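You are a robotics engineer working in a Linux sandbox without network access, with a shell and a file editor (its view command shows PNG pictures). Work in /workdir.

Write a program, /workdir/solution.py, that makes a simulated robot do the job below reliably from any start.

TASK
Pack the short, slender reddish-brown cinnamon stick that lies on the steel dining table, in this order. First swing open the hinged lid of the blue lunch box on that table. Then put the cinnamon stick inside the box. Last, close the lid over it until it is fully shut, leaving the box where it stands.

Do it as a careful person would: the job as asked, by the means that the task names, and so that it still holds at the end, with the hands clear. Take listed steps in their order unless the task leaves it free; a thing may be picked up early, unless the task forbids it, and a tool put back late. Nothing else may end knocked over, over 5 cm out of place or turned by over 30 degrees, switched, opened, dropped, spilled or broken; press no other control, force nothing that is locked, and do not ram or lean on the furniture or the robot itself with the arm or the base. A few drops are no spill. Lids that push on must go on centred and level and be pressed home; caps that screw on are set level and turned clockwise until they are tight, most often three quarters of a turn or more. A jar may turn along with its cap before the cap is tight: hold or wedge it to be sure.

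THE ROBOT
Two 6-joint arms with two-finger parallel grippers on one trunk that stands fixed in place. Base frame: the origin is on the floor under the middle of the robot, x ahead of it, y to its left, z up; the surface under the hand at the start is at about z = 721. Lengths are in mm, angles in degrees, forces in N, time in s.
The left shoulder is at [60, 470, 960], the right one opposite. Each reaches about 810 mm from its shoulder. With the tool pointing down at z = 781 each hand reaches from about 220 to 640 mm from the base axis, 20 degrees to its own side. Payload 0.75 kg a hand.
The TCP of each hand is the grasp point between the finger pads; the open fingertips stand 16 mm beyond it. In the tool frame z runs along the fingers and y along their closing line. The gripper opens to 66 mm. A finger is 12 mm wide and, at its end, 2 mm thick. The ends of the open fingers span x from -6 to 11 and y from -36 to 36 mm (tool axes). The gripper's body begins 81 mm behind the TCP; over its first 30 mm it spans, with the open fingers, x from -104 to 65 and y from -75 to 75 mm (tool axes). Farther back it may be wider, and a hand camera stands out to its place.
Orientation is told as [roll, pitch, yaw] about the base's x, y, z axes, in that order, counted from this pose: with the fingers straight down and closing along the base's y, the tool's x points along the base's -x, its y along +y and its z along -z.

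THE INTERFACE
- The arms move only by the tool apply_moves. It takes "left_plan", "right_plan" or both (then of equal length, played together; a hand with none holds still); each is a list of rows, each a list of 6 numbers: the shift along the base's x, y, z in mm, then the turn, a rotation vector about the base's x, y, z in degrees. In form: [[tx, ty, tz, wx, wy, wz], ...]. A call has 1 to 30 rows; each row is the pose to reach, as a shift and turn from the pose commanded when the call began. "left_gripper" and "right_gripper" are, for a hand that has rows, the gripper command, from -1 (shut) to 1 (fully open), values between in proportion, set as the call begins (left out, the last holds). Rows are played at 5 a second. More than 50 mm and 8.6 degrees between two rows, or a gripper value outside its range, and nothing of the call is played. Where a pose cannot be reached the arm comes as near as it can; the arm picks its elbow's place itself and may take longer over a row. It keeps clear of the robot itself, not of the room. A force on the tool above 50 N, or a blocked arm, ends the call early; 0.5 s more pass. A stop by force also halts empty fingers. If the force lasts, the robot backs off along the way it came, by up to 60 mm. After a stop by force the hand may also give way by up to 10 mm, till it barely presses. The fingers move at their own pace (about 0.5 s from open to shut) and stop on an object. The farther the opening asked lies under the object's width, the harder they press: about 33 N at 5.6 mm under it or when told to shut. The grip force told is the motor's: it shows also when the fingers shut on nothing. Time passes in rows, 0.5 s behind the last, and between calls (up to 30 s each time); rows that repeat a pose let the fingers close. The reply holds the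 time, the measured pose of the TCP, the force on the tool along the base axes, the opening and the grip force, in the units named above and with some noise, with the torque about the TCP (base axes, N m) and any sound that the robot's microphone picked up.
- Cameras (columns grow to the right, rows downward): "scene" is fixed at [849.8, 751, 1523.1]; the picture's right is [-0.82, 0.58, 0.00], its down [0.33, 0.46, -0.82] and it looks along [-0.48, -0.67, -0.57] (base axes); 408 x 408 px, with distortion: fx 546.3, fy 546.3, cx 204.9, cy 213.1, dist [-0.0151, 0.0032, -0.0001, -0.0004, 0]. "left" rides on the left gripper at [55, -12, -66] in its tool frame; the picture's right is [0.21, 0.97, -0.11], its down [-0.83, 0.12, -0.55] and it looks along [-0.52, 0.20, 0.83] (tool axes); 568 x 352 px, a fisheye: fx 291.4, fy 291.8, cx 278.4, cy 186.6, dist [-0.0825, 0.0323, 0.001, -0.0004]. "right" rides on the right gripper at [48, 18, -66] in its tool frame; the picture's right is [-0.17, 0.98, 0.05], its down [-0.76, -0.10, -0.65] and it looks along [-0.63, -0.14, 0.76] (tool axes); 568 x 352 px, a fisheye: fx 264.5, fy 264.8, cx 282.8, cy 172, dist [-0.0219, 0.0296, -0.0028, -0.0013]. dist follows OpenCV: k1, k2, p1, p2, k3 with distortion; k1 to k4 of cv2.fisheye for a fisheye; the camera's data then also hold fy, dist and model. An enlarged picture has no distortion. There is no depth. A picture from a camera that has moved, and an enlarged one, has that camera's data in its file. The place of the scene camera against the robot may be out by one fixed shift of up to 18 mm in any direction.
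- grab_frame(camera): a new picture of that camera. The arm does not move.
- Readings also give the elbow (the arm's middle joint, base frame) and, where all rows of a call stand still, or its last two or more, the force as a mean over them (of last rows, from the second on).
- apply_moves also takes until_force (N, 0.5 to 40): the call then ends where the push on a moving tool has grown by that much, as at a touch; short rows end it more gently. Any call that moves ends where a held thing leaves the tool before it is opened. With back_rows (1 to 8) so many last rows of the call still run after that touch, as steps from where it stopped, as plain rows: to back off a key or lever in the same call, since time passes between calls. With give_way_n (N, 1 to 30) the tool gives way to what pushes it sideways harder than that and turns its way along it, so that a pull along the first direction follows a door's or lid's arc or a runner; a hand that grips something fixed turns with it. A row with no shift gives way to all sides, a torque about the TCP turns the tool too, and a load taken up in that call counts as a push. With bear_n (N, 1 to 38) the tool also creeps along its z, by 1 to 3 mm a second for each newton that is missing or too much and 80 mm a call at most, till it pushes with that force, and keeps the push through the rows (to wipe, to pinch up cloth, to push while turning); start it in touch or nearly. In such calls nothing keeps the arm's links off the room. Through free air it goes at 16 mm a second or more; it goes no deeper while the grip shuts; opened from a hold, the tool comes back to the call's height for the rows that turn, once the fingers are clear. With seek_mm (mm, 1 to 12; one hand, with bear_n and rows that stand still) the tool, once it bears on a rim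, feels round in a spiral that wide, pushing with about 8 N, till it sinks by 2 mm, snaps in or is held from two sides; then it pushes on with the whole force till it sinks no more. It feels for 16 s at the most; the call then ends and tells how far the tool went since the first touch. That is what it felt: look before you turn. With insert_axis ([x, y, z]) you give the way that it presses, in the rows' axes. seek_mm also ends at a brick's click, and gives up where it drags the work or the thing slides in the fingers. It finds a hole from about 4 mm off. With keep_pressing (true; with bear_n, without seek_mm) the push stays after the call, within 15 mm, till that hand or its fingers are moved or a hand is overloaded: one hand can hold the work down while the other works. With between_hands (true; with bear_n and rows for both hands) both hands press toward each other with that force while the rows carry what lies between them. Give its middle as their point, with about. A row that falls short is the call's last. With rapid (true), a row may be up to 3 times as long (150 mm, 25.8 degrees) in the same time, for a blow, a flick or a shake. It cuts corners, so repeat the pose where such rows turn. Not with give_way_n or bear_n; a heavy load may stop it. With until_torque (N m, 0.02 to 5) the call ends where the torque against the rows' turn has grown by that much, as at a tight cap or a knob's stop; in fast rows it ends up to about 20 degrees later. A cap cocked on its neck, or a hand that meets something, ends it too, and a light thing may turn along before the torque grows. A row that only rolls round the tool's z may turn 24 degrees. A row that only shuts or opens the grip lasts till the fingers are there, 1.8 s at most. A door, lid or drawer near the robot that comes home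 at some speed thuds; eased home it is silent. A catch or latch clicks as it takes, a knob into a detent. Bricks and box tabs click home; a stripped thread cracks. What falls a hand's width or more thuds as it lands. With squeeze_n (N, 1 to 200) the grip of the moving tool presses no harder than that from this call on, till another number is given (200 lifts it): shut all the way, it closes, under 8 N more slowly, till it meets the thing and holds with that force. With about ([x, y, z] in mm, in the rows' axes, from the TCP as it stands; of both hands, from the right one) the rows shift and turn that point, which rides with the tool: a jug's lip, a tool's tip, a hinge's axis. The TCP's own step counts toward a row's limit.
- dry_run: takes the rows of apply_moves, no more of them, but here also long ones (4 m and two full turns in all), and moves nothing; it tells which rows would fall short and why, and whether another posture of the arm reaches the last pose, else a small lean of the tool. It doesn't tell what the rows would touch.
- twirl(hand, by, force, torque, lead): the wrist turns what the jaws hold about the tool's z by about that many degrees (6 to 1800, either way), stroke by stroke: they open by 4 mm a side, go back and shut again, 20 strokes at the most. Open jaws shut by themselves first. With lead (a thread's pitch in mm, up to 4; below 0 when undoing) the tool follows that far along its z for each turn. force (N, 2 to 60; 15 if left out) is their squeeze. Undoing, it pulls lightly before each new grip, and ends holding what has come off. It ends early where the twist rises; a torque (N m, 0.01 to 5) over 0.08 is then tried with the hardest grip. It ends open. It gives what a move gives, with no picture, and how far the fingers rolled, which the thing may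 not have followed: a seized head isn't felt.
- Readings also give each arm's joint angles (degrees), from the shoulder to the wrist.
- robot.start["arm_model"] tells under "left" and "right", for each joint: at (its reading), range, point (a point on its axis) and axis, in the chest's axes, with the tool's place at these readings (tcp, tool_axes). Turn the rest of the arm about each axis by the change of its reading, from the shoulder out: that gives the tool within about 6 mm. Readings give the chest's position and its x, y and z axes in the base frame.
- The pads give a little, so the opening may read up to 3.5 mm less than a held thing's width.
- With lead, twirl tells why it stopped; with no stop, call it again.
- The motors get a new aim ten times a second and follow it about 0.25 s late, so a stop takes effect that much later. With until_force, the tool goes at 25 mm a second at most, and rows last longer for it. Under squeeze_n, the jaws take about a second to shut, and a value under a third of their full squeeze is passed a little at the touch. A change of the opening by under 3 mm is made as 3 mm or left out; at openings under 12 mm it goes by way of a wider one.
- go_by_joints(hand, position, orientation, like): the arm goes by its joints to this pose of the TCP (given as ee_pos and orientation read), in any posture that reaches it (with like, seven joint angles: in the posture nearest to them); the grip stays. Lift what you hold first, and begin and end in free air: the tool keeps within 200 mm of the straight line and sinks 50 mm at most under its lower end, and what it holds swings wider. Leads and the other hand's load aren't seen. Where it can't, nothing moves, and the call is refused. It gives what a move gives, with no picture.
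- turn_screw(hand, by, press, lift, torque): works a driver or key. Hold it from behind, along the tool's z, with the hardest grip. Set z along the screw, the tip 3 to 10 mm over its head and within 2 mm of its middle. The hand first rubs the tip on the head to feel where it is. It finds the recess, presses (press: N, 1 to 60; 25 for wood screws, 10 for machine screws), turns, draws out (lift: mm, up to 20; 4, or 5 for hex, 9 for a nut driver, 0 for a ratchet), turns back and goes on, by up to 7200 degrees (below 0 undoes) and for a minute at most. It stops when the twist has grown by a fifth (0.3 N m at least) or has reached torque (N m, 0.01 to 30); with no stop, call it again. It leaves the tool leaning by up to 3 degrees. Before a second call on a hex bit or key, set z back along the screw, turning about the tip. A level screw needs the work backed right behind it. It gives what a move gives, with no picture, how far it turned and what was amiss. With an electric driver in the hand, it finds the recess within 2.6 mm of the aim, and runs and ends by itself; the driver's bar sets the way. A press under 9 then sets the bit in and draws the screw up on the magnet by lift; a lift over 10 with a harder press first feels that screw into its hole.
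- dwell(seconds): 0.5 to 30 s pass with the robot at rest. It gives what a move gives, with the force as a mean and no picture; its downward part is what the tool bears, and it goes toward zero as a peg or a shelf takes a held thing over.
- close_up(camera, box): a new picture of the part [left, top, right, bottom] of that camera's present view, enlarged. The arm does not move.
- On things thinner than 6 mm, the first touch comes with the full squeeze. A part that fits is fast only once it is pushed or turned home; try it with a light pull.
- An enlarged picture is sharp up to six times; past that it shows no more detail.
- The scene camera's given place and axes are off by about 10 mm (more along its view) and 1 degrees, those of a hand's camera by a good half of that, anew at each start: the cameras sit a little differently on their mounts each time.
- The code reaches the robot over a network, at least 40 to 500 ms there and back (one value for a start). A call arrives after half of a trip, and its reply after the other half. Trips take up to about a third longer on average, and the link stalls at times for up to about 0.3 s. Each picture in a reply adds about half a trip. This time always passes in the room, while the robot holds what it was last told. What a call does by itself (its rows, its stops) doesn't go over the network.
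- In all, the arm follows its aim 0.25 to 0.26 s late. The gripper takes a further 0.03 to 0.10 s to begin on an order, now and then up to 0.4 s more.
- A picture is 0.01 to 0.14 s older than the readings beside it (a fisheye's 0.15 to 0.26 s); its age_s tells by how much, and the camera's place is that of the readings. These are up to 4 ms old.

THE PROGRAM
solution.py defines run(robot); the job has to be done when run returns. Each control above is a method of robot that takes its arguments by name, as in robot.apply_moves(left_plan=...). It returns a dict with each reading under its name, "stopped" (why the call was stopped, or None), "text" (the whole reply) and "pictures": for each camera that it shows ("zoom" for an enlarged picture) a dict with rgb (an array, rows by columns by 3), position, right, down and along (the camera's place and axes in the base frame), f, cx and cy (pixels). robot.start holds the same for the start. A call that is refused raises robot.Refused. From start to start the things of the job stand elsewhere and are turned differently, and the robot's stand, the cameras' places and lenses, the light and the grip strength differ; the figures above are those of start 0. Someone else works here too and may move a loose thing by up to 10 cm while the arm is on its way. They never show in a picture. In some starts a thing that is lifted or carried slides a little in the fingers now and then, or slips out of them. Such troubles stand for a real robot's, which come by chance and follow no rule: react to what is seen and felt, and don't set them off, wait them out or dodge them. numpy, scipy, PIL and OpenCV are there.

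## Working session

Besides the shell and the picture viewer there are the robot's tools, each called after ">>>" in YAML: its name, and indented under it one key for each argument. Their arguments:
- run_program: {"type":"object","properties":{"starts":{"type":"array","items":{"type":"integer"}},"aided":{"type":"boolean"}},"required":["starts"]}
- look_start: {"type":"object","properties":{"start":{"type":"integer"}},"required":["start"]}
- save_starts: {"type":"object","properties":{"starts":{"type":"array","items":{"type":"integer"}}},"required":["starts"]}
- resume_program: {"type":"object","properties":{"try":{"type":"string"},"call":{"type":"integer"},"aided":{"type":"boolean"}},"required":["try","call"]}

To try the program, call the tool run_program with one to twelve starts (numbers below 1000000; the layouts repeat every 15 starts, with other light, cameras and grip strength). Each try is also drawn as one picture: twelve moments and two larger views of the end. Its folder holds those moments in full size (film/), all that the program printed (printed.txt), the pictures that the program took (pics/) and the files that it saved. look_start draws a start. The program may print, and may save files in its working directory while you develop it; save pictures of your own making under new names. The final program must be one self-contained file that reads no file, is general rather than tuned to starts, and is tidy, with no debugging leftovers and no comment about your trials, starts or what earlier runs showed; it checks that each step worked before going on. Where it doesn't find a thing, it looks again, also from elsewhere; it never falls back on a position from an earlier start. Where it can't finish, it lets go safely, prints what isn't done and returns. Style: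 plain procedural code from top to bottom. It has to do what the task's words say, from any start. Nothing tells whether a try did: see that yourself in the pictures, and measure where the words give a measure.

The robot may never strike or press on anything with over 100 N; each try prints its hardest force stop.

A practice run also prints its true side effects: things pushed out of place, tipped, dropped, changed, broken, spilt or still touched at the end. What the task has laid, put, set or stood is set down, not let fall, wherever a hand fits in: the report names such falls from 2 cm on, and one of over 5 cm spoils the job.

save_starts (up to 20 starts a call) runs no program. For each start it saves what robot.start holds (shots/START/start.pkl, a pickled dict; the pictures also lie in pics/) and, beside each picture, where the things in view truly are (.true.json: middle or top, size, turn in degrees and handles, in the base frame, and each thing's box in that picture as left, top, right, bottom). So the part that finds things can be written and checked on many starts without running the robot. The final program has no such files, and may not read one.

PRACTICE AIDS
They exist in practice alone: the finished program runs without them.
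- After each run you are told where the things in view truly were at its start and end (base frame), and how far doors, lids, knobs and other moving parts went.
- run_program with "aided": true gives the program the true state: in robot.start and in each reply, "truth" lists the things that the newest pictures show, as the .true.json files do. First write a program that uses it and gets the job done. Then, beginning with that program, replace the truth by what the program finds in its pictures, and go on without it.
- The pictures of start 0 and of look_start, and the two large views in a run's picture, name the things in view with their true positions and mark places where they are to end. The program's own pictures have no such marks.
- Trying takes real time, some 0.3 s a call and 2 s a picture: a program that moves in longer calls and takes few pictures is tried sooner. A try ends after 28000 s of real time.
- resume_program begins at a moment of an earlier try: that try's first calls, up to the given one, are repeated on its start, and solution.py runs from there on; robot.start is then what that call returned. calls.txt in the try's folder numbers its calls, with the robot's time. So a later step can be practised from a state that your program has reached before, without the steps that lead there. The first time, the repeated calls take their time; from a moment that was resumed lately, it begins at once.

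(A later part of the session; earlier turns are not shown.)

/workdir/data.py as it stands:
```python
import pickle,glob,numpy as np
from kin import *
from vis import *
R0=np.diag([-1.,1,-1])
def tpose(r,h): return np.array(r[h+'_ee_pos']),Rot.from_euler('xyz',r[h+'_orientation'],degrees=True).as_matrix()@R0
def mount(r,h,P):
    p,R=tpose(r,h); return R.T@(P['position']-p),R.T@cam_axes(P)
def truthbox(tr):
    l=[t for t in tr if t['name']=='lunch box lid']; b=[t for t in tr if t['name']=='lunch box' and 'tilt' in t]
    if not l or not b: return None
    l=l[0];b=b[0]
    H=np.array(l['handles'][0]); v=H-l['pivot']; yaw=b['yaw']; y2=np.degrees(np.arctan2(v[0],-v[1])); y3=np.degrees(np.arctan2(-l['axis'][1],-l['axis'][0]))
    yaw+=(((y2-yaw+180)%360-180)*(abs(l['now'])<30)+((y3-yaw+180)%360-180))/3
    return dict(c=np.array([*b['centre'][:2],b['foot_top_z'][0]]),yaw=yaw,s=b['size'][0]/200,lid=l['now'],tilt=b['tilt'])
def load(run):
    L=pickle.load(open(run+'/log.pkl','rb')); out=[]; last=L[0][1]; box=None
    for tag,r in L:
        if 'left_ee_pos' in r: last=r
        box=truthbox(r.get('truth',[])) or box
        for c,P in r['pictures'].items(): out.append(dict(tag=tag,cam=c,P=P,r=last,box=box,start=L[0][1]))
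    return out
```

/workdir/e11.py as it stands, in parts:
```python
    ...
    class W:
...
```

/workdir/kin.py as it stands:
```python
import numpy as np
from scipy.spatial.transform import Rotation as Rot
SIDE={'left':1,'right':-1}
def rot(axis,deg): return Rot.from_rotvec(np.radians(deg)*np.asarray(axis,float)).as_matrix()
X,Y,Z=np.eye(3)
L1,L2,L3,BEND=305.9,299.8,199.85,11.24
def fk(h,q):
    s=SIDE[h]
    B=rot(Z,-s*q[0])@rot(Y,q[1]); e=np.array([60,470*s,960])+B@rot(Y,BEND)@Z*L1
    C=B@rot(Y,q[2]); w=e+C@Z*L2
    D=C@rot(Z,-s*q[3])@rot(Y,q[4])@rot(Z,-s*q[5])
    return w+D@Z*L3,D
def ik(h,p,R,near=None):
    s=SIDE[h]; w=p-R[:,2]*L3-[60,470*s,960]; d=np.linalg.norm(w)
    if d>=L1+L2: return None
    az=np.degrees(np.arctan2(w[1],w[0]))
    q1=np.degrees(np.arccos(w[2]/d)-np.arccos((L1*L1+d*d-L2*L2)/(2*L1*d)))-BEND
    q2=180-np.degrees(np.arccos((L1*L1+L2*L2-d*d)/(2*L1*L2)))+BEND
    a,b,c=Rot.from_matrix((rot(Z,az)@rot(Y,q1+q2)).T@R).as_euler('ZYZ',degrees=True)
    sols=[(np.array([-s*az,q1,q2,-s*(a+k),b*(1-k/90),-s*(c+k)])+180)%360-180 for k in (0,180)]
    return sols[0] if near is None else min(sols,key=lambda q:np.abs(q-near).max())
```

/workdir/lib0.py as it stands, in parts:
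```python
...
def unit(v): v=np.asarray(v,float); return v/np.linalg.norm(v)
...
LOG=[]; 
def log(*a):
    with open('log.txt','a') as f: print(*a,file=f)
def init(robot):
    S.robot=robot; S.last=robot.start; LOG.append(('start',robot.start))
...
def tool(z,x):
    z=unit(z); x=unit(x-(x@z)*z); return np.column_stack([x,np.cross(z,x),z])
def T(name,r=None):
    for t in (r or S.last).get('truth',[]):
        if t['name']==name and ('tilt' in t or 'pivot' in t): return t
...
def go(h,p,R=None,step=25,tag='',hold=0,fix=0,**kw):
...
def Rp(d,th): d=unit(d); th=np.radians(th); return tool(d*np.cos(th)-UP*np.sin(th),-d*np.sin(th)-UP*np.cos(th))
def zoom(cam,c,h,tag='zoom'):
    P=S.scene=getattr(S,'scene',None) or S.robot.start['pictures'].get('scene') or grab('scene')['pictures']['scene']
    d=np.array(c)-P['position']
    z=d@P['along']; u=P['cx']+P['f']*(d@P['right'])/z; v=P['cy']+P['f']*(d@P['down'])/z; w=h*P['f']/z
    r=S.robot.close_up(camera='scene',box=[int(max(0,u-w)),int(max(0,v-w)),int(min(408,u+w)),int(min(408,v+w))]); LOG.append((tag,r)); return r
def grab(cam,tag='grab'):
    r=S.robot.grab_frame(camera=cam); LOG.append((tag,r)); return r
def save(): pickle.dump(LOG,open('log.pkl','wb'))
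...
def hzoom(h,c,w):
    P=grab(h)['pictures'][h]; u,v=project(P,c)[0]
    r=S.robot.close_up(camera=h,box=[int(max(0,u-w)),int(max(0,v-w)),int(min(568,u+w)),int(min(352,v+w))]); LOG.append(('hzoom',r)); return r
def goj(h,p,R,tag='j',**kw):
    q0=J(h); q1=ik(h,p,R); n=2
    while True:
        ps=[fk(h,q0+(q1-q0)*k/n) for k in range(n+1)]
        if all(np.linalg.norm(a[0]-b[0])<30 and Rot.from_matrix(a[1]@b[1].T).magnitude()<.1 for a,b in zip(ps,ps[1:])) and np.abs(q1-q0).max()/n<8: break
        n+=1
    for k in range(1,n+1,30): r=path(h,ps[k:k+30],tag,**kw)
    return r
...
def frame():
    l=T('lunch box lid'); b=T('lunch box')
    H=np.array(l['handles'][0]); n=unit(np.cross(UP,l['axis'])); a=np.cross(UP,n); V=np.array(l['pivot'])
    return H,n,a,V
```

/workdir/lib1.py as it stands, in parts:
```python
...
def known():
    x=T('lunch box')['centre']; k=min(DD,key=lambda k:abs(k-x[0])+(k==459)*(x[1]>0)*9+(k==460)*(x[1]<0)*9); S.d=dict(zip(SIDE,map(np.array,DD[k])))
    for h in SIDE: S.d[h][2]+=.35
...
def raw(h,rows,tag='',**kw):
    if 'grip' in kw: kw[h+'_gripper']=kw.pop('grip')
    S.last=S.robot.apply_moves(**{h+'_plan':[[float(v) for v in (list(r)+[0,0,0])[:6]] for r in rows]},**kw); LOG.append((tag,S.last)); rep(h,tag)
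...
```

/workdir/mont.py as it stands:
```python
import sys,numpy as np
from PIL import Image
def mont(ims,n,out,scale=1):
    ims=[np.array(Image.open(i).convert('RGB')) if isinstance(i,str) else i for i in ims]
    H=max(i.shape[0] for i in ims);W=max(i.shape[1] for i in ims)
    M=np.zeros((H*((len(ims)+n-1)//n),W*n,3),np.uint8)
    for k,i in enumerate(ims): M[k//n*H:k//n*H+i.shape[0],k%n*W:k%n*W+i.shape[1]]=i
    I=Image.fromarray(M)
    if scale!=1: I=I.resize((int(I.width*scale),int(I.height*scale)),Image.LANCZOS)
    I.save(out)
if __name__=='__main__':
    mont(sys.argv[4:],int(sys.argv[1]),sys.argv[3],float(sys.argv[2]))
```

```bash
cd /workdir && cat > kfit.py <<'EOF'
from data import *
np.set_printoptions(suppress=True,linewidth=170,precision=2)
L=pickle.load(open(glob.glob('runs/013*')[0]+'/log.pkl','rb')); h='right'
def jac(h,q):
    p,R=fk(h,q); out=[]
    for e in np.eye(6)*.01:
        p1,R1=fk(h,q+e); out.append(np.r_[(p1-p)/1000,Rot.from_matrix(R1@R.T).as_rotvec()]/np.radians(.01))
    return np.array(out)
pc,Rc=tpose(L[0][1],h); D=[];TT=[];W=[];JJ=[]
for tag,r in L:
    if 'kw' in r:
        row=np.array(r['kw'][h+'_plan'][-1]); pc=pc+row[:3]; Rc=Rot.from_rotvec(row[3:],degrees=True).as_matrix()@Rc
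    if r.get('stopped'): pc,Rc=tpose(r,h)
    q=ik(h,*tpose(r,h),np.delete(r[h+'_joint angles'],2)); qc=ik(h,pc,Rc,q); w=np.r_[r[h+'_force'],r[h+'_wrist_torque']]; tau=-jac(h,q)@w
    D.append(qc-q);TT.append(tau);W.append(w);JJ.append(jac(h,q))
    if len(D)<19: print(tag,np.array(r[h+'_ee_pos']),q.round(),qc-q,tau[:3],w)
D=np.array(D);TT=np.array(TT)
for k in range(6): print(np.polyfit(D[5:18,k],TT[5:18,k],1),np.corrcoef(D[5:18,k],TT[5:18,k])[0,1])
EOF
python3 kfit.py
```

```text
start [ 312.9 -165.4 1084.1] [50.  8. 75.  0. 98. 50.] [0. 0. 0. 0. 0. 0.] [ 0.44  0.13 -0.06] [ 0.4  -1.2   0.    0.02 -0.05 -0.01]
still [ 313.4 -165.1 1083.8] [50.  8. 75. -0. 97. 50.] [ 0.02 -0.01 -0.05  0.01  0.2   0.12] [0.18 1.54 3.93] [ 7.5   8.3   8.3  -0.24  0.28  0.  ]
j [ 395.4 -198.7  770.2] [37. 35. 98.  4. 50. -8.] [ 0.36  1.13 -0.75 -1.32 -0.04  1.23] [0.   2.41 2.43] [ 3.7   2.8   4.4  -0.24  0.28  0.06]
 [ 400.5 -197.7  736.9] [38. 39. 97.  2. 45. -6.] [ 0.64  1.85 -2.   -1.25 -0.59  1.35] [ 0.53  1.94 -6.6 ] [-18.1  -16.    16.3    0.18  -0.13  -0.01]
down [ 400.6 -197.6  736.8] [38. 39. 97.  2. 45. -6.] [ 0.59  3.2  -2.19 -1.1  -1.74  1.18] [ 0.45  7.43 -7.52] [-25.8  -21.7   35.6   -0.3    0.49  -0.09]
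down [ 401.8 -198.4  737. ] [38. 39. 97.  2. 46. -6.] [0. 0. 0. 0. 0. 0.] [0.17 0.09 0.56] [ 1.8   0.8  -0.4  -0.12  0.11  0.05]
down [ 403.2 -197.1  736.8] [38. 39. 97.  2. 45. -7.] [ 0.    1.38 -0.23 -0.06 -0.56  0.03] [0.49 4.35 0.84] [-1.6  -2.6  12.5  -0.29  0.4  -0.03]
side [ 405.3 -196.3  736.9] [38. 40. 96.  2. 46. -7.] [-0.75  1.94 -1.49 -0.37 -0.69  0.08] [-1.51  2.98 -8.12] [-26.3  -16.6   21.7    0.22  -0.24   0.04]
side [ 405.4 -196.4  736.8] [38. 40. 97.  2. 45. -7.] [ 0.11  1.18  0.2  -0.06 -0.6   0.64] [0.18 7.49 4.59] [ 4.1   2.5  16.1  -0.39  0.55  0.08]
side [ 404.7 -197.   737.1] [38. 39. 98.  2. 42. -6.] [0.93 0.92 0.93 0.45 0.58 0.51] [2.7  6.87 9.66] [20.4   8.1   5.8  -0.26  0.28  0.08]
side [ 404.4 -196.5  737. ] [38. 39. 97.  2. 44. -7.] [-0.02  1.61 -0.65  0.09  0.45  0.03] [ 0.28  2.54 -3.21] [-10.9   -9.6   12.4    0.1   -0.33   0.04]
side [ 404.6 -195.2  737.1] [38. 40. 96.  1. 47. -5.] [ 0.87  1.69 -0.86  0.78 -1.09  0.01] [ 2.86  2.28 -8.01] [-19.2  -23.3   19.5    0.21  -0.17  -0.11]
side [ 404.9 -195.5  736.9] [38. 40. 96.  2. 45. -6.] [-0.16  1.06  0.49  0.38 -1.01 -0.55] [0.54 7.02 4.75] [ 5.3   2.6  14.2  -0.39  0.37  0.02]
side [ 404.8 -196.3  736.9] [38. 39. 98.  2. 43. -7.] [-1.14  0.84  1.02 -0.31  0.05 -0.61] [-2.07  6.8   9.06] [12.3  15.6   6.4  -0.22  0.23  0.06]
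side [ 404.8 -196.   737. ] [38. 39. 97.  2. 44. -6.] [-0.05  1.44 -0.28  0.13  0.06 -0.04] [ 0.44  1.71 -3.34] [-10.1   -9.4   10.1    0.23  -0.24   0.03]
turn [ 404.5 -195.2  736.8] [ 38.  39.  97.   2.  44. -12.] [-0.04  1.42 -0.3  -0.23  0.19 -0.37] [ 0.41  2.42 -3.31] [-11.    -9.7   12.2    0.17  -0.26  -0.09]
turn [ 404.9 -195.7  737. ] [38. 39. 97.  2. 44. -7.] [-0.07  1.4  -0.2   0.14  0.01  0.43] [0.56 4.08 0.4 ] [-2.9  -4.1  11.6   0.04 -0.02  0.06]
up [ 397.4 -201.4  785.9] [38. 33. 97.  2. 53. -6.] [-0.02 -1.3  -0.32 -0.08  0.2   0.33] [-0.02 -3.18 -1.18] [ 0.5   0.5  -8.6   0.32 -0.27 -0.01]
[2.4  0.45] 0.9748190270337588
[1.87 1.54] 0.5149773965540703
[7.89 1.24] 0.9603033120469345
[1.12 0.06] 0.8838721022616156
[ 2.48 -0.5 ] 0.4483170521069504
[0.05 0.01] 0.3565271330221394
```

```bash
cd /workdir && cat > e12.py <<'EOF'
def run(robot):
    init(robot); known()
    try:
        H,n,a,V=frame(); tz=T('lunch box')['foot_top_z'][0]
        h='right' if n[1]<0 else 'left'; s=SIDE[h]; o='left' if h=='right' else 'right'
        Rb=Rp(rot(Z,-30*s)@n,35); pb=V-UP*12-Rb[:,2]*16+n*3
        goj(o,pb+UP*70-n*30,Rb,grip=-1); goj(o,pb-n*20,Rb); go(o,pb,Rb,fix=1,step=8)
        z=Rp(rot(Z,30*s)@-n,26)[:,2]; x=-unit(n-(n@z)*z); R=tool(z,x if x[2]<0 else -x); log(R,ik(h,H,R))
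        p=H-n*2-UP*11-z*16
        goj(h,p+n*50+UP*100,R,tag='above',grip=-.7)
        goj(h,p+n*20,R)
        go(h,p,R,tag='e',fix=1,step=8); grab(h)
        raw(o,[n*5,n*10],'B'); raw(h,[-n*5,-n*10,-n*15],'A'); raw(o,[n*5,n*10,n*15],'B'); raw(h,[-n*5,-n*10],'A')
        hzoom(h,H,80); zoom('scene',H-n*60,150)
        for g in (-.55,-.4,-.2,0):
            raw(h,[UP*0]*3,f'g{g}',grip=g); hzoom(h,H,80)
    finally: save()
EOF
cat kin.py lib0.py lib1.py e12.py > solution.py
```

```text
(no output)
```

>>> run_program:
  starts: [11]
  aided: true

```text
start 11: the program ran to its end; ended at 41 s after 30 calls; force stops 0; side effects: lunch box is still touched; picture: runs/014_start11/film.png
truly, at the start (base frame, mm): lunch box lid middle [499.0, -25.0, 785.0], turned to -0.0 degrees (shut 0.0, open 105.0); cinnamon quill middle [331.0, 141.0, 725.0], turned 64.0 degrees; chopstick middle [478.0, 206.0, 722.0], turned -5.0 degrees; chopstick middle [474.0, 241.0, 722.0], turned 3.0 degrees; used rice bowl middle [433.0, 347.0, 746.0], turned -72.0 degrees; lunch box middle [499.0, -23.0, 740.0], turned 0.0 degrees; table drawer middle [408.0, 102.0, 622.0], slid to 0.0 (shut 0.0, open 255.0)
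truly, at the end (base frame, mm): lunch box lid middle [513.0, -19.0, 794.0], turned to -0.0 degrees (shut 0.0, open 105.0); cinnamon quill middle [331.0, 141.0, 725.0], turned 64.0 degrees; lunch box middle [513.0, -24.0, 749.0], turned -3.0 degrees; chopstick middle [478.0, 206.0, 722.0], turned -5.0 degrees; table drawer middle [408.0, 102.0, 622.0], slid to 0.0 (shut 0.0, open 255.0); chopstick middle [474.0, 241.0, 722.0], turned 3.0 degrees; used rice bowl middle [433.0, 347.0, 746.0], turned -72.0 degrees
truly, parts that move: lunch box lid turns from 0 (shut) to 105 (open) degrees: -0 at the start, -0 to -0 on the way, -0 at the end; table drawer slides from 0 (shut) to 255 (open) mm: 0 at the start, 0 to 0 on the way, 0 at the end
```

```bash
cd /workdir && cat runs/014*/log.txt | cut -c1-220;  python3 mont.py 3 0.8 pics/a.png $(ls runs/014*/pics/*zoom.png)
```

```text
j [448  31 890] F [ 1 -2  5] op 0.0 | [ 314 -163 1084] [8 8 7]  lid (-0.0, 768.0) ([499, -23, 740], 0.0, 0)
j [490  86 831] F [ 1 -2  5] op 0.0 | [ 314 -163 1084] [8 8 7]  lid (-0.0, 768.0) ([499, -23, 740], 0.0, 0)
j [493  76 762] F [-8  7  9] op 0.0 | [ 314 -163 1084] [8 8 7]  lid (-0.0, 768.0) ([499, -23, 740], 0.0, 0)
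 [492  57 759] F [-10  10   8] op 0.0 | [ 314 -163 1084] [8 8 9]  lid (-0.0, 768.0) ([499, -24, 740], 0.0, 0)
    err [-0.1  1.2 -1.6] [-0.   0.1  0.2] [  38.   49.   95.  131.   24. -147.]
 [493  55 759] F [-3  5  1] op 0.0 | [ 314 -163 1084] [7 8 9]  lid (-0.0, 768.0) ([499, -25, 740], 0.0, 0)
    err [ 0.1 -0.4 -0.9] [ 0.4 -0.4 -0.4] [  38.   49.   94.  130.   24. -146.]
[[ 0.55718953 -0.69827083  0.44939702]
 [-0.62779531  0.          0.77837848]
 [-0.54351898 -0.71583368 -0.43837115]] [ 32.38123539  48.26314512 101.73633011 138.47177815  38.93732505
 148.85202188]
above [356 -56 971] F [3 2 5] op 9.4 | [493  55 760] [0 2 0]  lid (-0.0, 768.0) ([499, -25, 740], 0.0, 0)
above [ 490 -154  865] F [3 1 4] op 9.4 | [493  55 760] [-1  2  0]  lid (-0.0, 768.0) ([499, -25, 740], 0.0, 0)
j [ 489 -125  764] F [-10  -6  10] op 9.4 | [493  55 760] [0 1 1]  lid (-0.0, 768.0) ([499, -25, 740], 0.0, 0)
e [ 494 -106  762] F [-12 -10   9] op 9.4 | [494  56 760] [0 3 0]  lid (-0.0, 768.0) ([501, -24, 740], 1.0, 0)
    err [ 2.5 -3.  -2.5] [ 0.2  0.4 -0.4] [ 31.  48. 104. 139.  41. 147.]
e [ 493 -106  761] F [ 11   2 -14] op 9.4 | [494  56 760] [ 0  3 -1]  lid (0.0, 768.0) ([501, -24, 740], 1.0, 0)
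    err [ 1.5 -2.7 -3.1] [-0.5  0.2 -0.3] [ 31.  48. 104. 139.  40. 147.]
B [502  54 765] F [-12  16   7] op 0.0 | [ 495 -109  761] [ 12  -1 -12]  lid (-0.0, 768.0) ([503, -27, 740], 0.0, 0)
A [ 500 -106  762] F [ -8 -19   0] op 9.4 | [504  56 764] [-8 18  8]  lid (-0.0, 770.0) ([508, -25, 741], 1.0, 1)
B [513  55 761] F [-11  27   8] op 0.0 | [ 500 -106  762] [ -9 -20   1]  lid (-0.0, 770.0) ([513, -25, 741], -3.0, 1)
A [ 510 -104  767] F [ -9 -27   6] op 9.8 | [513  55 759] [-9 27  8]  lid (-0.0, 776.0) ([518, -25, 744], 1.0, 3)
g-0.55 [ 508 -102  767] F [ -4 -23   3] op 14.7 | [513  55 758] [-8 25  7]  lid (-0.0, 788.0) ([513, -24, 749], -3.0, 9)
g-0.4 [ 508 -102  767] F [ -5 -22   3] op 19.9 | [513  55 758] [-9 26  8]  lid (-0.0, 787.0) ([513, -24, 749], -3.0, 9)
g-0.2 [ 507 -101  767] F [-10 -22   6] op 26.9 | [513  56 758] [-9 28  8]  lid (-0.0, 788.0) ([513, -24, 749], -3.0, 9)
g0 [ 507 -101  767] F [ -3 -20   4] op 32.9 | [513  56 758] [-8 26  8]  lid (-0.0, 788.0) ([513, -24, 749], -3.0, 9)
```

View /workdir/pics/a.png

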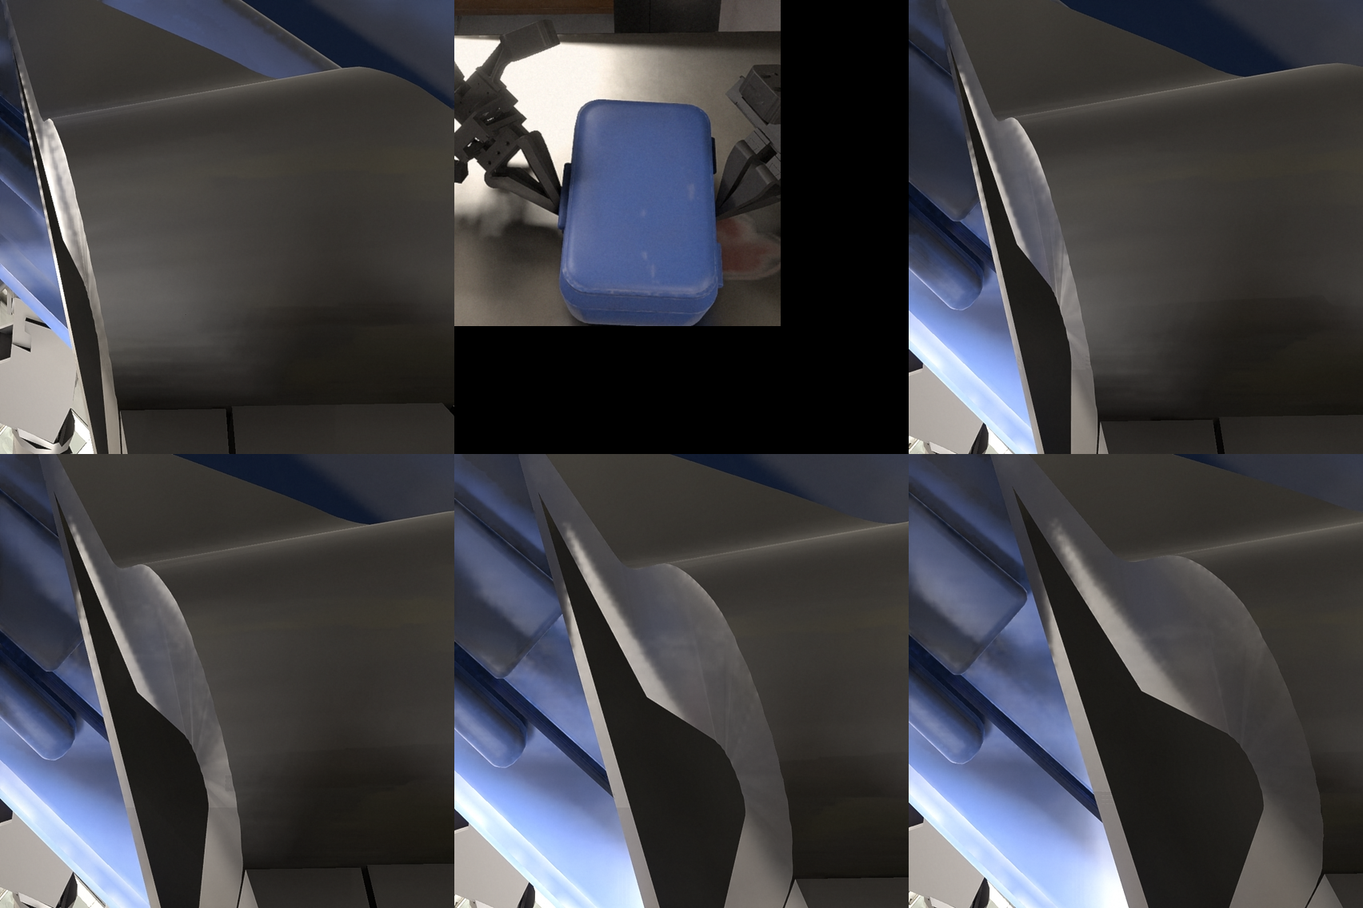

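```bash
cd /workdir && grep -ho '"now": *[-0-9.]*' shots/*/pics/*scene*true.json | sort | uniq -c; cat > e12.py <<'EOF'
def run(robot):
    init(robot); known()
    try:
        H,n,a,V=frame(); tz=T('lunch box')['foot_top_z'][0]
        h='right' if n[1]<0 else 'left'; s=SIDE[h]; o='left' if h=='right' else 'right'
        Rb=Rp(rot(Z,-20*s)@n,35); pb=V-UP*8-Rb[:,2]*16+n*1-a*28
        goj(o,pb+UP*70-n*30,Rb,grip=-1); goj(o,pb-n*20,Rb); go(o,pb,Rb,fix=1,step=8)
        def at(az,deep):
            z=Rp(rot(Z,az*s)@-n,27)[:,2]; x=-unit(n-(n@z)*z); R=tool(z,x if x[2]<0 else -x); lo=np.sign(-R[2,1])
            t=H-n*(7+deep)-a*45; t[2]=tz+18
            return t-R@[-1,33*lo,16],R
        p,R=at(7,0)
        goj(h,p+n*50+UP*100,R,tag='above',grip=1)
        goj(h,p+n*20,R)
        go(h,p,R,tag='e',step=8); grab(h)
        raw(o,[n*5,n*10],'B'); raw(h,[-n*5,-n*10,-n*15],'A'); raw(o,[n*5,n*10],'B'); raw(h,[-n*5],'A')
        grab(h); zoom('scene',H-n*60,150)
        for az in (10,13,16,19,22,26):
            p1,R1=at(az,0); d=np.r_[p1-p,Rot.from_matrix(R1@R.T).as_rotvec(degrees=True)]; p,R=p1,R1
            raw(h,[d/3,d*2/3,d],f'az{az}'); grab(h)
    finally: save()
EOF
cat kin.py lib0.py lib1.py e12.py > solution.py
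```

```text
     20 "now": -0.0
     16 "now": 0.0
```

>>> run_program:
  starts: [11]
  aided: true

```text
start 11: the program ran to its end; ended at 37 s after 28 calls; force stops 0; side effects: lunch box was pushed out of place; lunch box is still touched; picture: runs/015_start11/film.png
truly, at the start (base frame, mm): lunch box lid middle [499.0, -25.0, 785.0], turned to -0.0 degrees (shut 0.0, open 105.0); cinnamon quill middle [331.0, 141.0, 725.0], turned 64.0 degrees; chopstick middle [478.0, 206.0, 722.0], turned -5.0 degrees; chopstick middle [474.0, 241.0, 722.0], turned 3.0 degrees; used rice bowl middle [433.0, 347.0, 746.0], turned -72.0 degrees; lunch box middle [499.0, -23.0, 740.0], turned 0.0 degrees; table drawer middle [408.0, 102.0, 622.0], slid to 0.0 (shut 0.0, open 255.0)
truly, at the end (base frame, mm): lunch box lid middle [490.0, -25.0, 813.0], turned to -0.0 degrees (shut 0.0, open 105.0); cinnamon quill middle [331.0, 141.0, 725.0], turned 64.0 degrees; lunch box middle [503.0, -20.0, 771.0], turned 5.0 degrees; chopstick middle [478.0, 206.0, 722.0], turned -5.0 degrees; table drawer middle [408.0, 102.0, 622.0], slid to 0.0 (shut 0.0, open 255.0); chopstick middle [474.0, 241.0, 722.0], turned 3.0 degrees; used rice bowl middle [433.0, 347.0, 746.0], turned -72.0 degrees
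truly, parts that move: lunch box lid turns from 0 (shut) to 105 (open) degrees: -0 at the start, -0 to -0 on the way, -0 at the end; table drawer slides from 0 (shut) to 255 (open) mm: 0 at the start, 0 to 0 on the way, 0 at the end
```

```bash
cd /workdir && tail -n +8 runs/015*/log.txt | cut -c1-220;  python3 mont.py 3 0.9 pics/a.png $(ls runs/015*/pics/*right.png | tail -8) $(ls runs/015*/pics/*zoom.png)
```

```text
above [ 438 -120  884] F [4 2 5] op 66.1 | [469  59 764] [-5  5  2]  lid (-0.0, 768.0) ([499, -23, 740], 0.0, 0)
above [ 484 -151  851] F [4 1 4] op 66.1 | [469  59 764] [-4  5  2]  lid (-0.0, 768.0) ([499, -23, 740], 0.0, 0)
j [ 482 -122  751] F [-13  -6   8] op 66.1 | [469  59 764] [-5  5  1]  lid (-0.0, 768.0) ([499, -23, 740], 0.0, 0)
e [ 485 -101  750] F [-13  -8   8] op 66.1 | [469  59 764] [-4  5  2]  lid (-0.0, 768.0) ([499, -22, 740], 1.0, 0)
    err [ 0.5 -0.6 -1.6] [-0.3 -0.1 -0.4] [  26.   54.   92.  101.   49. -157.]
B [477  56 769] F [-11  15   8] op 0.0 | [ 487 -104  748] [-12  -9   8]  lid (-0.0, 768.0) ([499, -24, 743], 2.0, 3)
A [492 -96 746] F [-13 -16   9] op 66.1 | [477  55 769] [-10  13   7]  lid (-0.0, 775.0) ([503, -21, 755], 7.0, 9)
B [482  54 766] F [-11  21   9] op 0.0 | [492 -97 746] [-13 -16  10]  lid (-0.0, 776.0) ([504, -23, 759], 7.0, 10)
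A [495 -96 746] F [-17 -22  13] op 66.1 | [482  54 765] [-12  22  10]  lid (-0.0, 778.0) ([507, -23, 761], 7.0, 10)
az10 [495 -96 747] F [  4 -19   6] op 66.1 | [482  54 765] [-11  21   8]  lid (-0.0, 782.0) ([507, -23, 763], 6.0, 8)
az13 [494 -95 750] F [  7 -14   2] op 66.1 | [482  55 764] [-11  22   8]  lid (-0.0, 791.0) ([504, -22, 768], 4.0, 12)
az16 [494 -94 751] F [  2 -15   3] op 66.1 | [482  55 763] [-10  22   7]  lid (-0.0, 793.0) ([503, -21, 769], 4.0, 13)
az19 [495 -94 752] F [  3 -15   2] op 66.1 | [483  56 763] [-11  23   8]  lid (-0.0, 795.0) ([502, -21, 771], 4.0, 17)
az22 [495 -93 752] F [ -4 -17   5] op 66.1 | [483  56 763] [-10  22   7]  lid (-0.0, 796.0) ([502, -20, 771], 5.0, 17)
az26 [497 -93 753] F [ -2 -16   2] op 66.1 | [483  56 763] [-11  22   8]  lid (-0.0, 796.0) ([503, -20, 771], 5.0, 18)
```

View /workdir/pics/a.png

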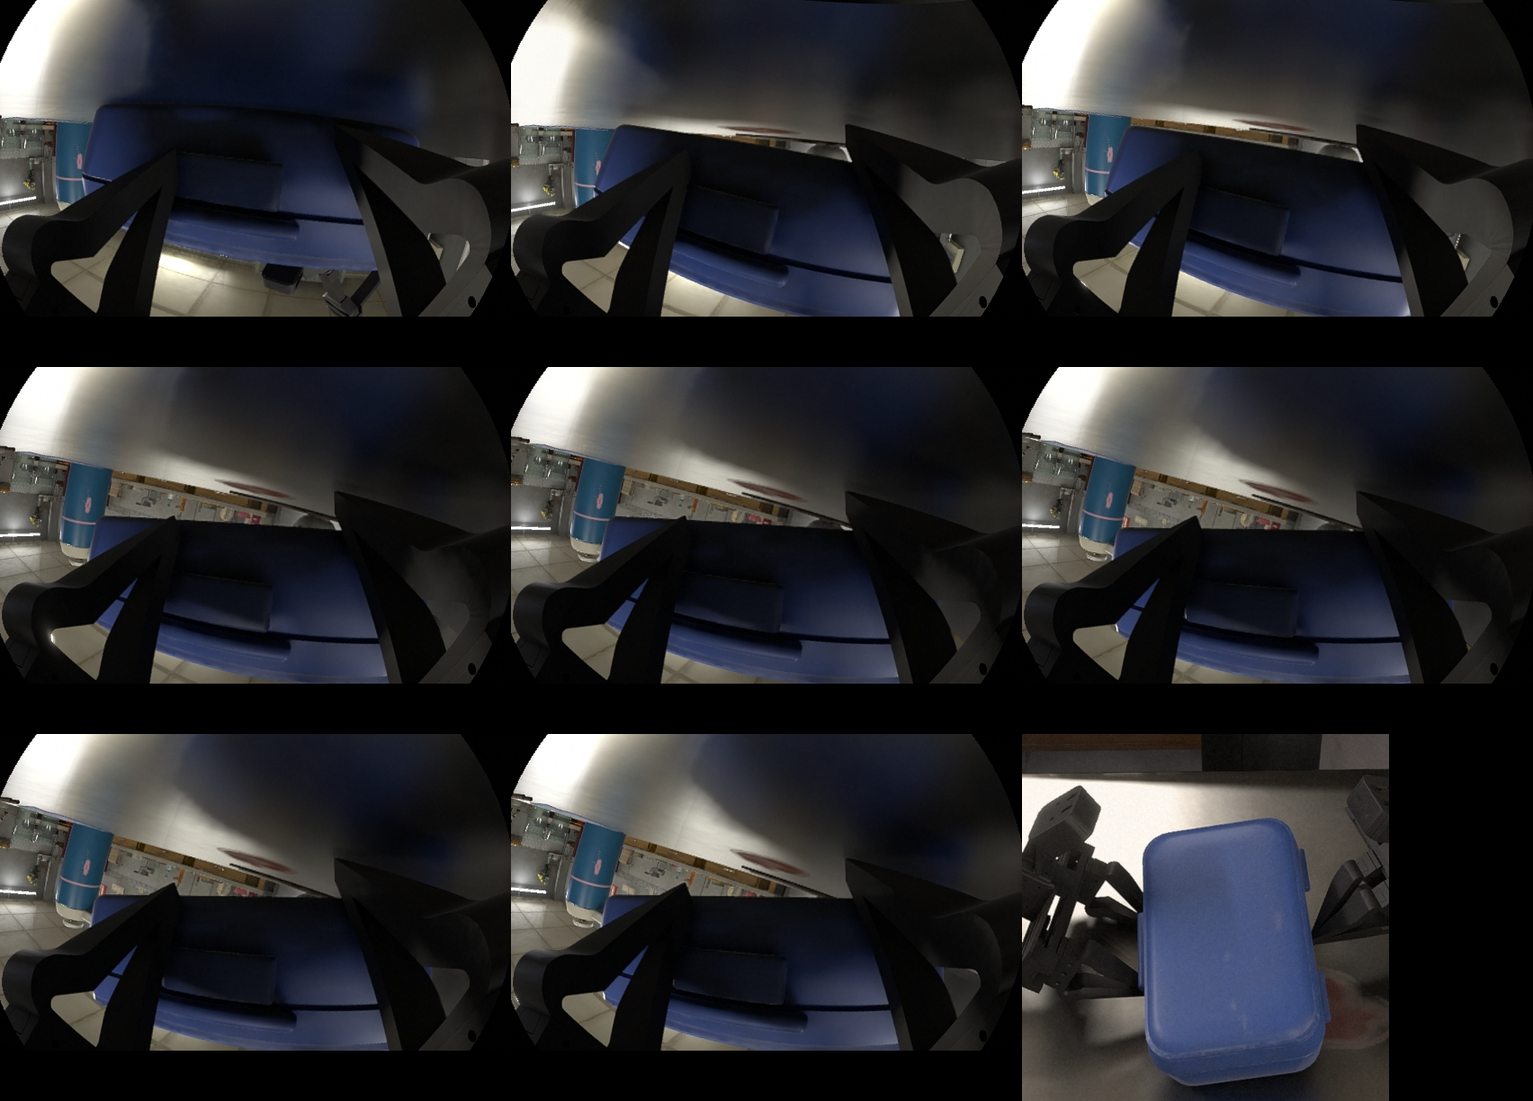

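```bash
cd /workdir && python3 -c "
from PIL import Image
import numpy as np
from mont import mont
ims=[]
import glob
for f in ['runs/012_start11/pics/014_right.png','runs/012_start11/pics/023_right.png','runs/012_start11/pics/030_right.png']+sorted(glob.glob('runs/008_start11/pics/*right.png'))[-3:]:
    I=Image.open(f).convert('RGB').crop((300,80,440,220)).resize((560,560),Image.BICUBIC); ims.append((255*(np.array(I)/255.)**.6).astype('uint8'))
mont(ims,3,'pics/a.png',.9)"
```

```text
(no output)
```

View /workdir/pics/a.png

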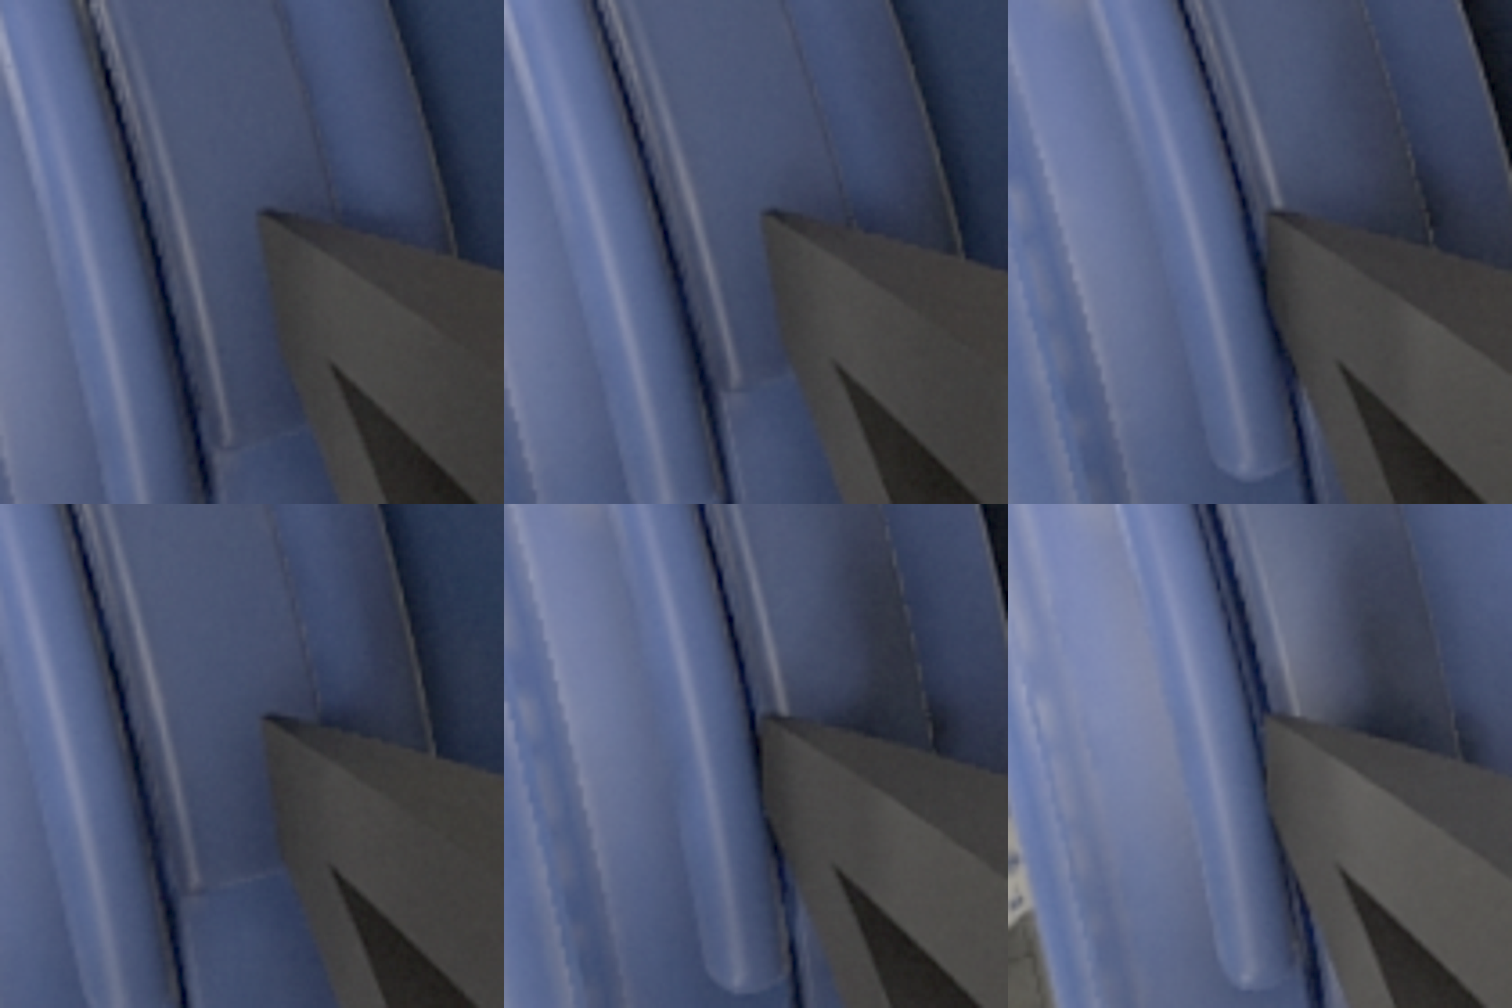

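```bash
cd /workdir && cat > e12.py <<'EOF'
def run(robot):
    init(robot); known()
    try:
        H,n,a,V=frame(); tz=T('lunch box')['foot_top_z'][0]
        h='right' if n[1]<0 else 'left'; s=SIDE[h]; o='left' if h=='right' else 'right'
        Rb=Rp(rot(Z,-20*s)@n,30); pb=V+UP*6-Rb[:,2]*16+n*1-a*8
        goj(o,pb+UP*70-n*30,Rb,grip=-1); goj(o,pb-n*20,Rb); go(o,pb,Rb,fix=1,step=8)
        d=rot(Z,10*s)@-n
        R=Rp(d,12)@rot(Z,90*s)
        lo=np.sign(-R[2,1])
        tip=lambda t,R: t-R[:,2]*16-R[:,1]*33*lo
        def look():
            r=robot.close_up(camera=h,box=[310,90,430,210]); LOG.append(('z',r))
        goj(h,H+n*90+UP*130,Rp(d,30)@rot(Z,90*s),tag='above',grip=1)
        goj(h,tip(H+n*25+UP*10,R),R)
        go(h,tip(H+n*25-UP*10,R),R,tag='e',fix=2)
        go(h,tip(H-n*4-UP*10,R),R,tag=f'in',step=3); look()
        raw(o,[n*4,n*8],'B'); look()
        for k in range(8):
            raw(h,[UP*2,UP*4],'up')
            if frame()[0][2]>H[2]+1: break
        look()
        for k in range(5):
            raw(o,[n*2,n*4],'B'); raw(h,[-n*3,-n*6+UP*2],'A'); look()
        zoom('scene',H-n*60,150)
    finally: save()
EOF
cat kin.py lib0.py lib1.py e12.py > solution.py
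```

```text
(no output)
```

>>> run_program:
  starts: [11]
  aided: true

```text
start 11: the program ran to its end; ended at 45 s after 35 calls; force stops 0; side effects: lunch box is still touched; lunch box lid is still touched; picture: runs/016_start11/film.png
truly, at the start (base frame, mm): lunch box lid middle [499.0, -25.0, 785.0], turned to -0.0 degrees (shut 0.0, open 105.0); cinnamon quill middle [331.0, 141.0, 725.0], turned 64.0 degrees; chopstick middle [478.0, 206.0, 722.0], turned -5.0 degrees; chopstick middle [474.0, 241.0, 722.0], turned 3.0 degrees; used rice bowl middle [433.0, 347.0, 746.0], turned -72.0 degrees; lunch box middle [499.0, -23.0, 740.0], turned 0.0 degrees; table drawer middle [408.0, 102.0, 622.0], slid to 0.0 (shut 0.0, open 255.0)
truly, at the end (base frame, mm): lunch box lid middle [515.0, -31.0, 785.0], turned to -0.0 degrees (shut 0.0, open 105.0); cinnamon quill middle [331.0, 141.0, 725.0], turned 64.0 degrees; lunch box middle [515.0, -29.0, 740.0], turned 1.0 degrees; chopstick middle [478.0, 206.0, 722.0], turned -5.0 degrees; table drawer middle [408.0, 102.0, 622.0], slid to 0.0 (shut 0.0, open 255.0); chopstick middle [474.0, 241.0, 722.0], turned 3.0 degrees; used rice bowl middle [433.0, 347.0, 746.0], turned -72.0 degrees
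truly, parts that move: lunch box lid turns from 0 (shut) to 105 (open) degrees: -0 at the start, -0 to -0 on the way, -0 at the end; table drawer slides from 0 (shut) to 255 (open) mm: 0 at the start, 0 to 0 on the way, 0 at the end
```

```bash
cd /workdir && tail -n +9 runs/016*/log.txt | cut -c1-220;  python3 mont.py 5 0.55 pics/a.png $(ls runs/016*/pics/*zoom.png)
```

```text
above [ 499 -183  898] F [2 0 5] op 66.1 | [486  59 776] [-11   6   7]  lid (-0.0, 768.0) ([499, -23, 740], 0.0, 0)
j [ 495 -127  813] F [-12  -5   9] op 66.1 | [486  59 776] [-11   7   8]  lid (-0.0, 768.0) ([499, -23, 740], 0.0, 0)
e [ 498 -128  793] F [-13  -3   9] op 66.1 | [486  59 776] [-10   6   7]  lid (-0.0, 768.0) ([499, -23, 740], 0.0, 0)
    err [ 0.5 -1.  -0.3] [ 0.3 -0.  -0.2] [ 20.  53.  96. 111.  65. 119.]
in [498 -97 793] F [-13  -7   9] op 66.1 | [486  59 776] [-11   7   7]  lid (-0.0, 768.0) ([500, -23, 740], 0.0, 0)
    err [ 0.7  0.5 -1. ] [ 0.2 -0.5 -0. ] [ 24.  55.  92. 113.  62. 120.]
B [492  57 777] F [-11  13   9] op 0.0 | [501 -99 792] [-13 -10   9]  lid (-0.0, 768.0) ([501, -25, 740], 1.0, 0)
up [ 501 -100  792] F [-4 -6  1] op 65.8 | [492  57 777] [-11  12   9]  lid (-0.0, 768.0) ([501, -25, 740], 1.0, 0)
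up [ 501 -100  791] F [ 9  1 -7] op 65.8 | [492  57 777] [-11  12   9]  lid (-0.0, 768.0) ([501, -25, 740], 1.0, 0)
up [ 500 -100  789] F [ 13   2 -11] op 65.8 | [492  56 778] [-12  11   9]  lid (-0.0, 768.0) ([500, -26, 740], 1.0, 0)
up [ 497 -100  789] F [ 14   4 -14] op 66.1 | [491  55 778] [-10  10   8]  lid (-0.0, 768.0) ([499, -27, 740], 1.0, 0)
up [ 497 -101  790] F [ 14   4 -16] op 66.1 | [491  55 778] [-12  10   8]  lid (-0.0, 770.0) ([499, -28, 741], 0.0, 0)
B [494  54 777] F [-10  14   8] op 0.0 | [ 497 -101  790] [ 13   2 -15]  lid (-0.0, 769.0) ([499, -28, 740], 0.0, 0)
A [ 498 -101  789] F [  3  -7 -11] op 66.1 | [493  54 777] [-11  14   9]  lid (-0.0, 768.0) ([499, -28, 740], 1.0, 0)
B [496  54 776] F [-11  18   9] op 0.0 | [ 499 -102  789] [  4  -8 -10]  lid (-0.0, 768.0) ([500, -29, 740], 1.0, 0)
A [ 501 -101  789] F [ -6 -14  -6] op 66.1 | [497  53 776] [-11  17   9]  lid (-0.0, 768.0) ([502, -29, 740], 1.0, 0)
B [500  53 775] F [-13  22  10] op 0.0 | [ 502 -101  789] [ -5 -15  -6]  lid (-0.0, 768.0) ([502, -29, 740], 1.0, 0)
A [ 505 -101  790] F [ -6 -18  -7] op 66.1 | [501  53 775] [-12  21  10]  lid (-0.0, 768.0) ([506, -29, 740], 1.0, 0)
B [503  54 774] F [-11  25  12] op 0.0 | [ 505 -101  790] [ -5 -18  -7]  lid (-0.0, 768.0) ([506, -29, 740], 1.0, 0)
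A [ 509 -101  789] F [ -7 -23  -6] op 66.1 | [503  54 774] [-11  24  12]  lid (-0.0, 768.0) ([510, -29, 740], 1.0, 0)
B [506  54 773] F [-13  28  12] op 0.0 | [ 509 -101  789] [ -7 -24  -6]  lid (-0.0, 768.0) ([510, -29, 740], 1.0, 0)
A [ 514 -100  790] F [ -8 -27  -5] op 66.1 | [507  54 773] [-12  28  12]  lid (-0.0, 769.0) ([515, -29, 740], 1.0, 0)
```

View /workdir/pics/a.png

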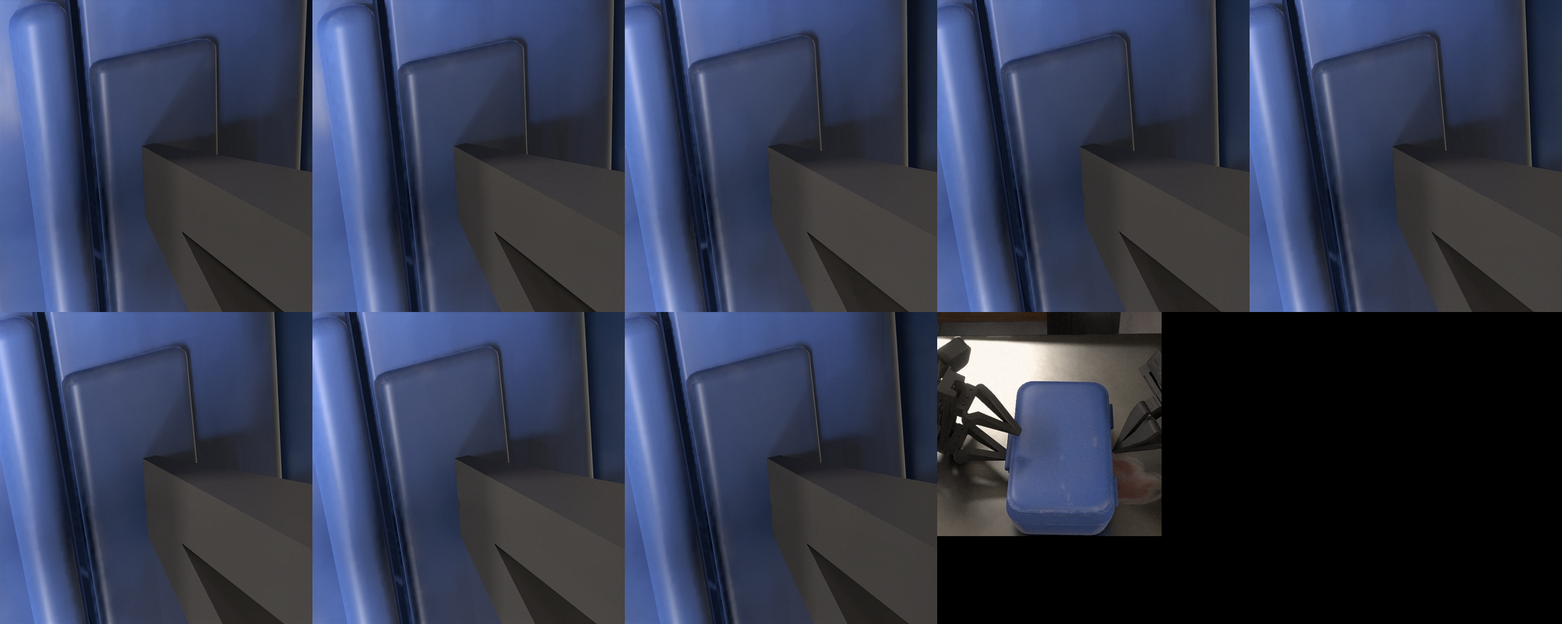

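```bash
cd /workdir && sed -i "s/        raw(o,\[n\*4,n\*8\],'B'); look()//; s/range(8):/range(12):/; s/range(5):/range(6):/" e12.py && cat kin.py lib0.py lib1.py e12.py > solution.py
```

```text
(no output)
```

>>> run_program:
  starts: [11]
  aided: true

```text
start 11: the program ran to its end; ended at 49 s after 39 calls; force stops 0; side effects: lunch box is still touched; lunch box lid is still touched; picture: runs/017_start11/film.png
truly, at the start (base frame, mm): lunch box lid middle [499.0, -25.0, 785.0], turned to -0.0 degrees (shut 0.0, open 105.0); cinnamon quill middle [331.0, 141.0, 725.0], turned 64.0 degrees; chopstick middle [478.0, 206.0, 722.0], turned -5.0 degrees; chopstick middle [474.0, 241.0, 722.0], turned 3.0 degrees; used rice bowl middle [433.0, 347.0, 746.0], turned -72.0 degrees; lunch box middle [499.0, -23.0, 740.0], turned 0.0 degrees; table drawer middle [408.0, 102.0, 622.0], slid to 0.0 (shut 0.0, open 255.0)
truly, at the end (base frame, mm): lunch box lid middle [516.0, -24.0, 787.0], turned to 0.0 degrees (shut 0.0, open 105.0); cinnamon quill middle [331.0, 141.0, 725.0], turned 64.0 degrees; lunch box middle [516.0, -24.0, 743.0], turned 5.0 degrees; chopstick middle [478.0, 206.0, 722.0], turned -5.0 degrees; table drawer middle [408.0, 102.0, 622.0], slid to 0.0 (shut 0.0, open 255.0); chopstick middle [474.0, 241.0, 722.0], turned 3.0 degrees; used rice bowl middle [433.0, 347.0, 746.0], turned -72.0 degrees
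truly, parts that move: lunch box lid turns from 0 (shut) to 105 (open) degrees: -0 at the start, -0 to -0 on the way, 0 at the end; table drawer slides from 0 (shut) to 255 (open) mm: 0 at the start, 0 to 0 on the way, 0 at the end
```

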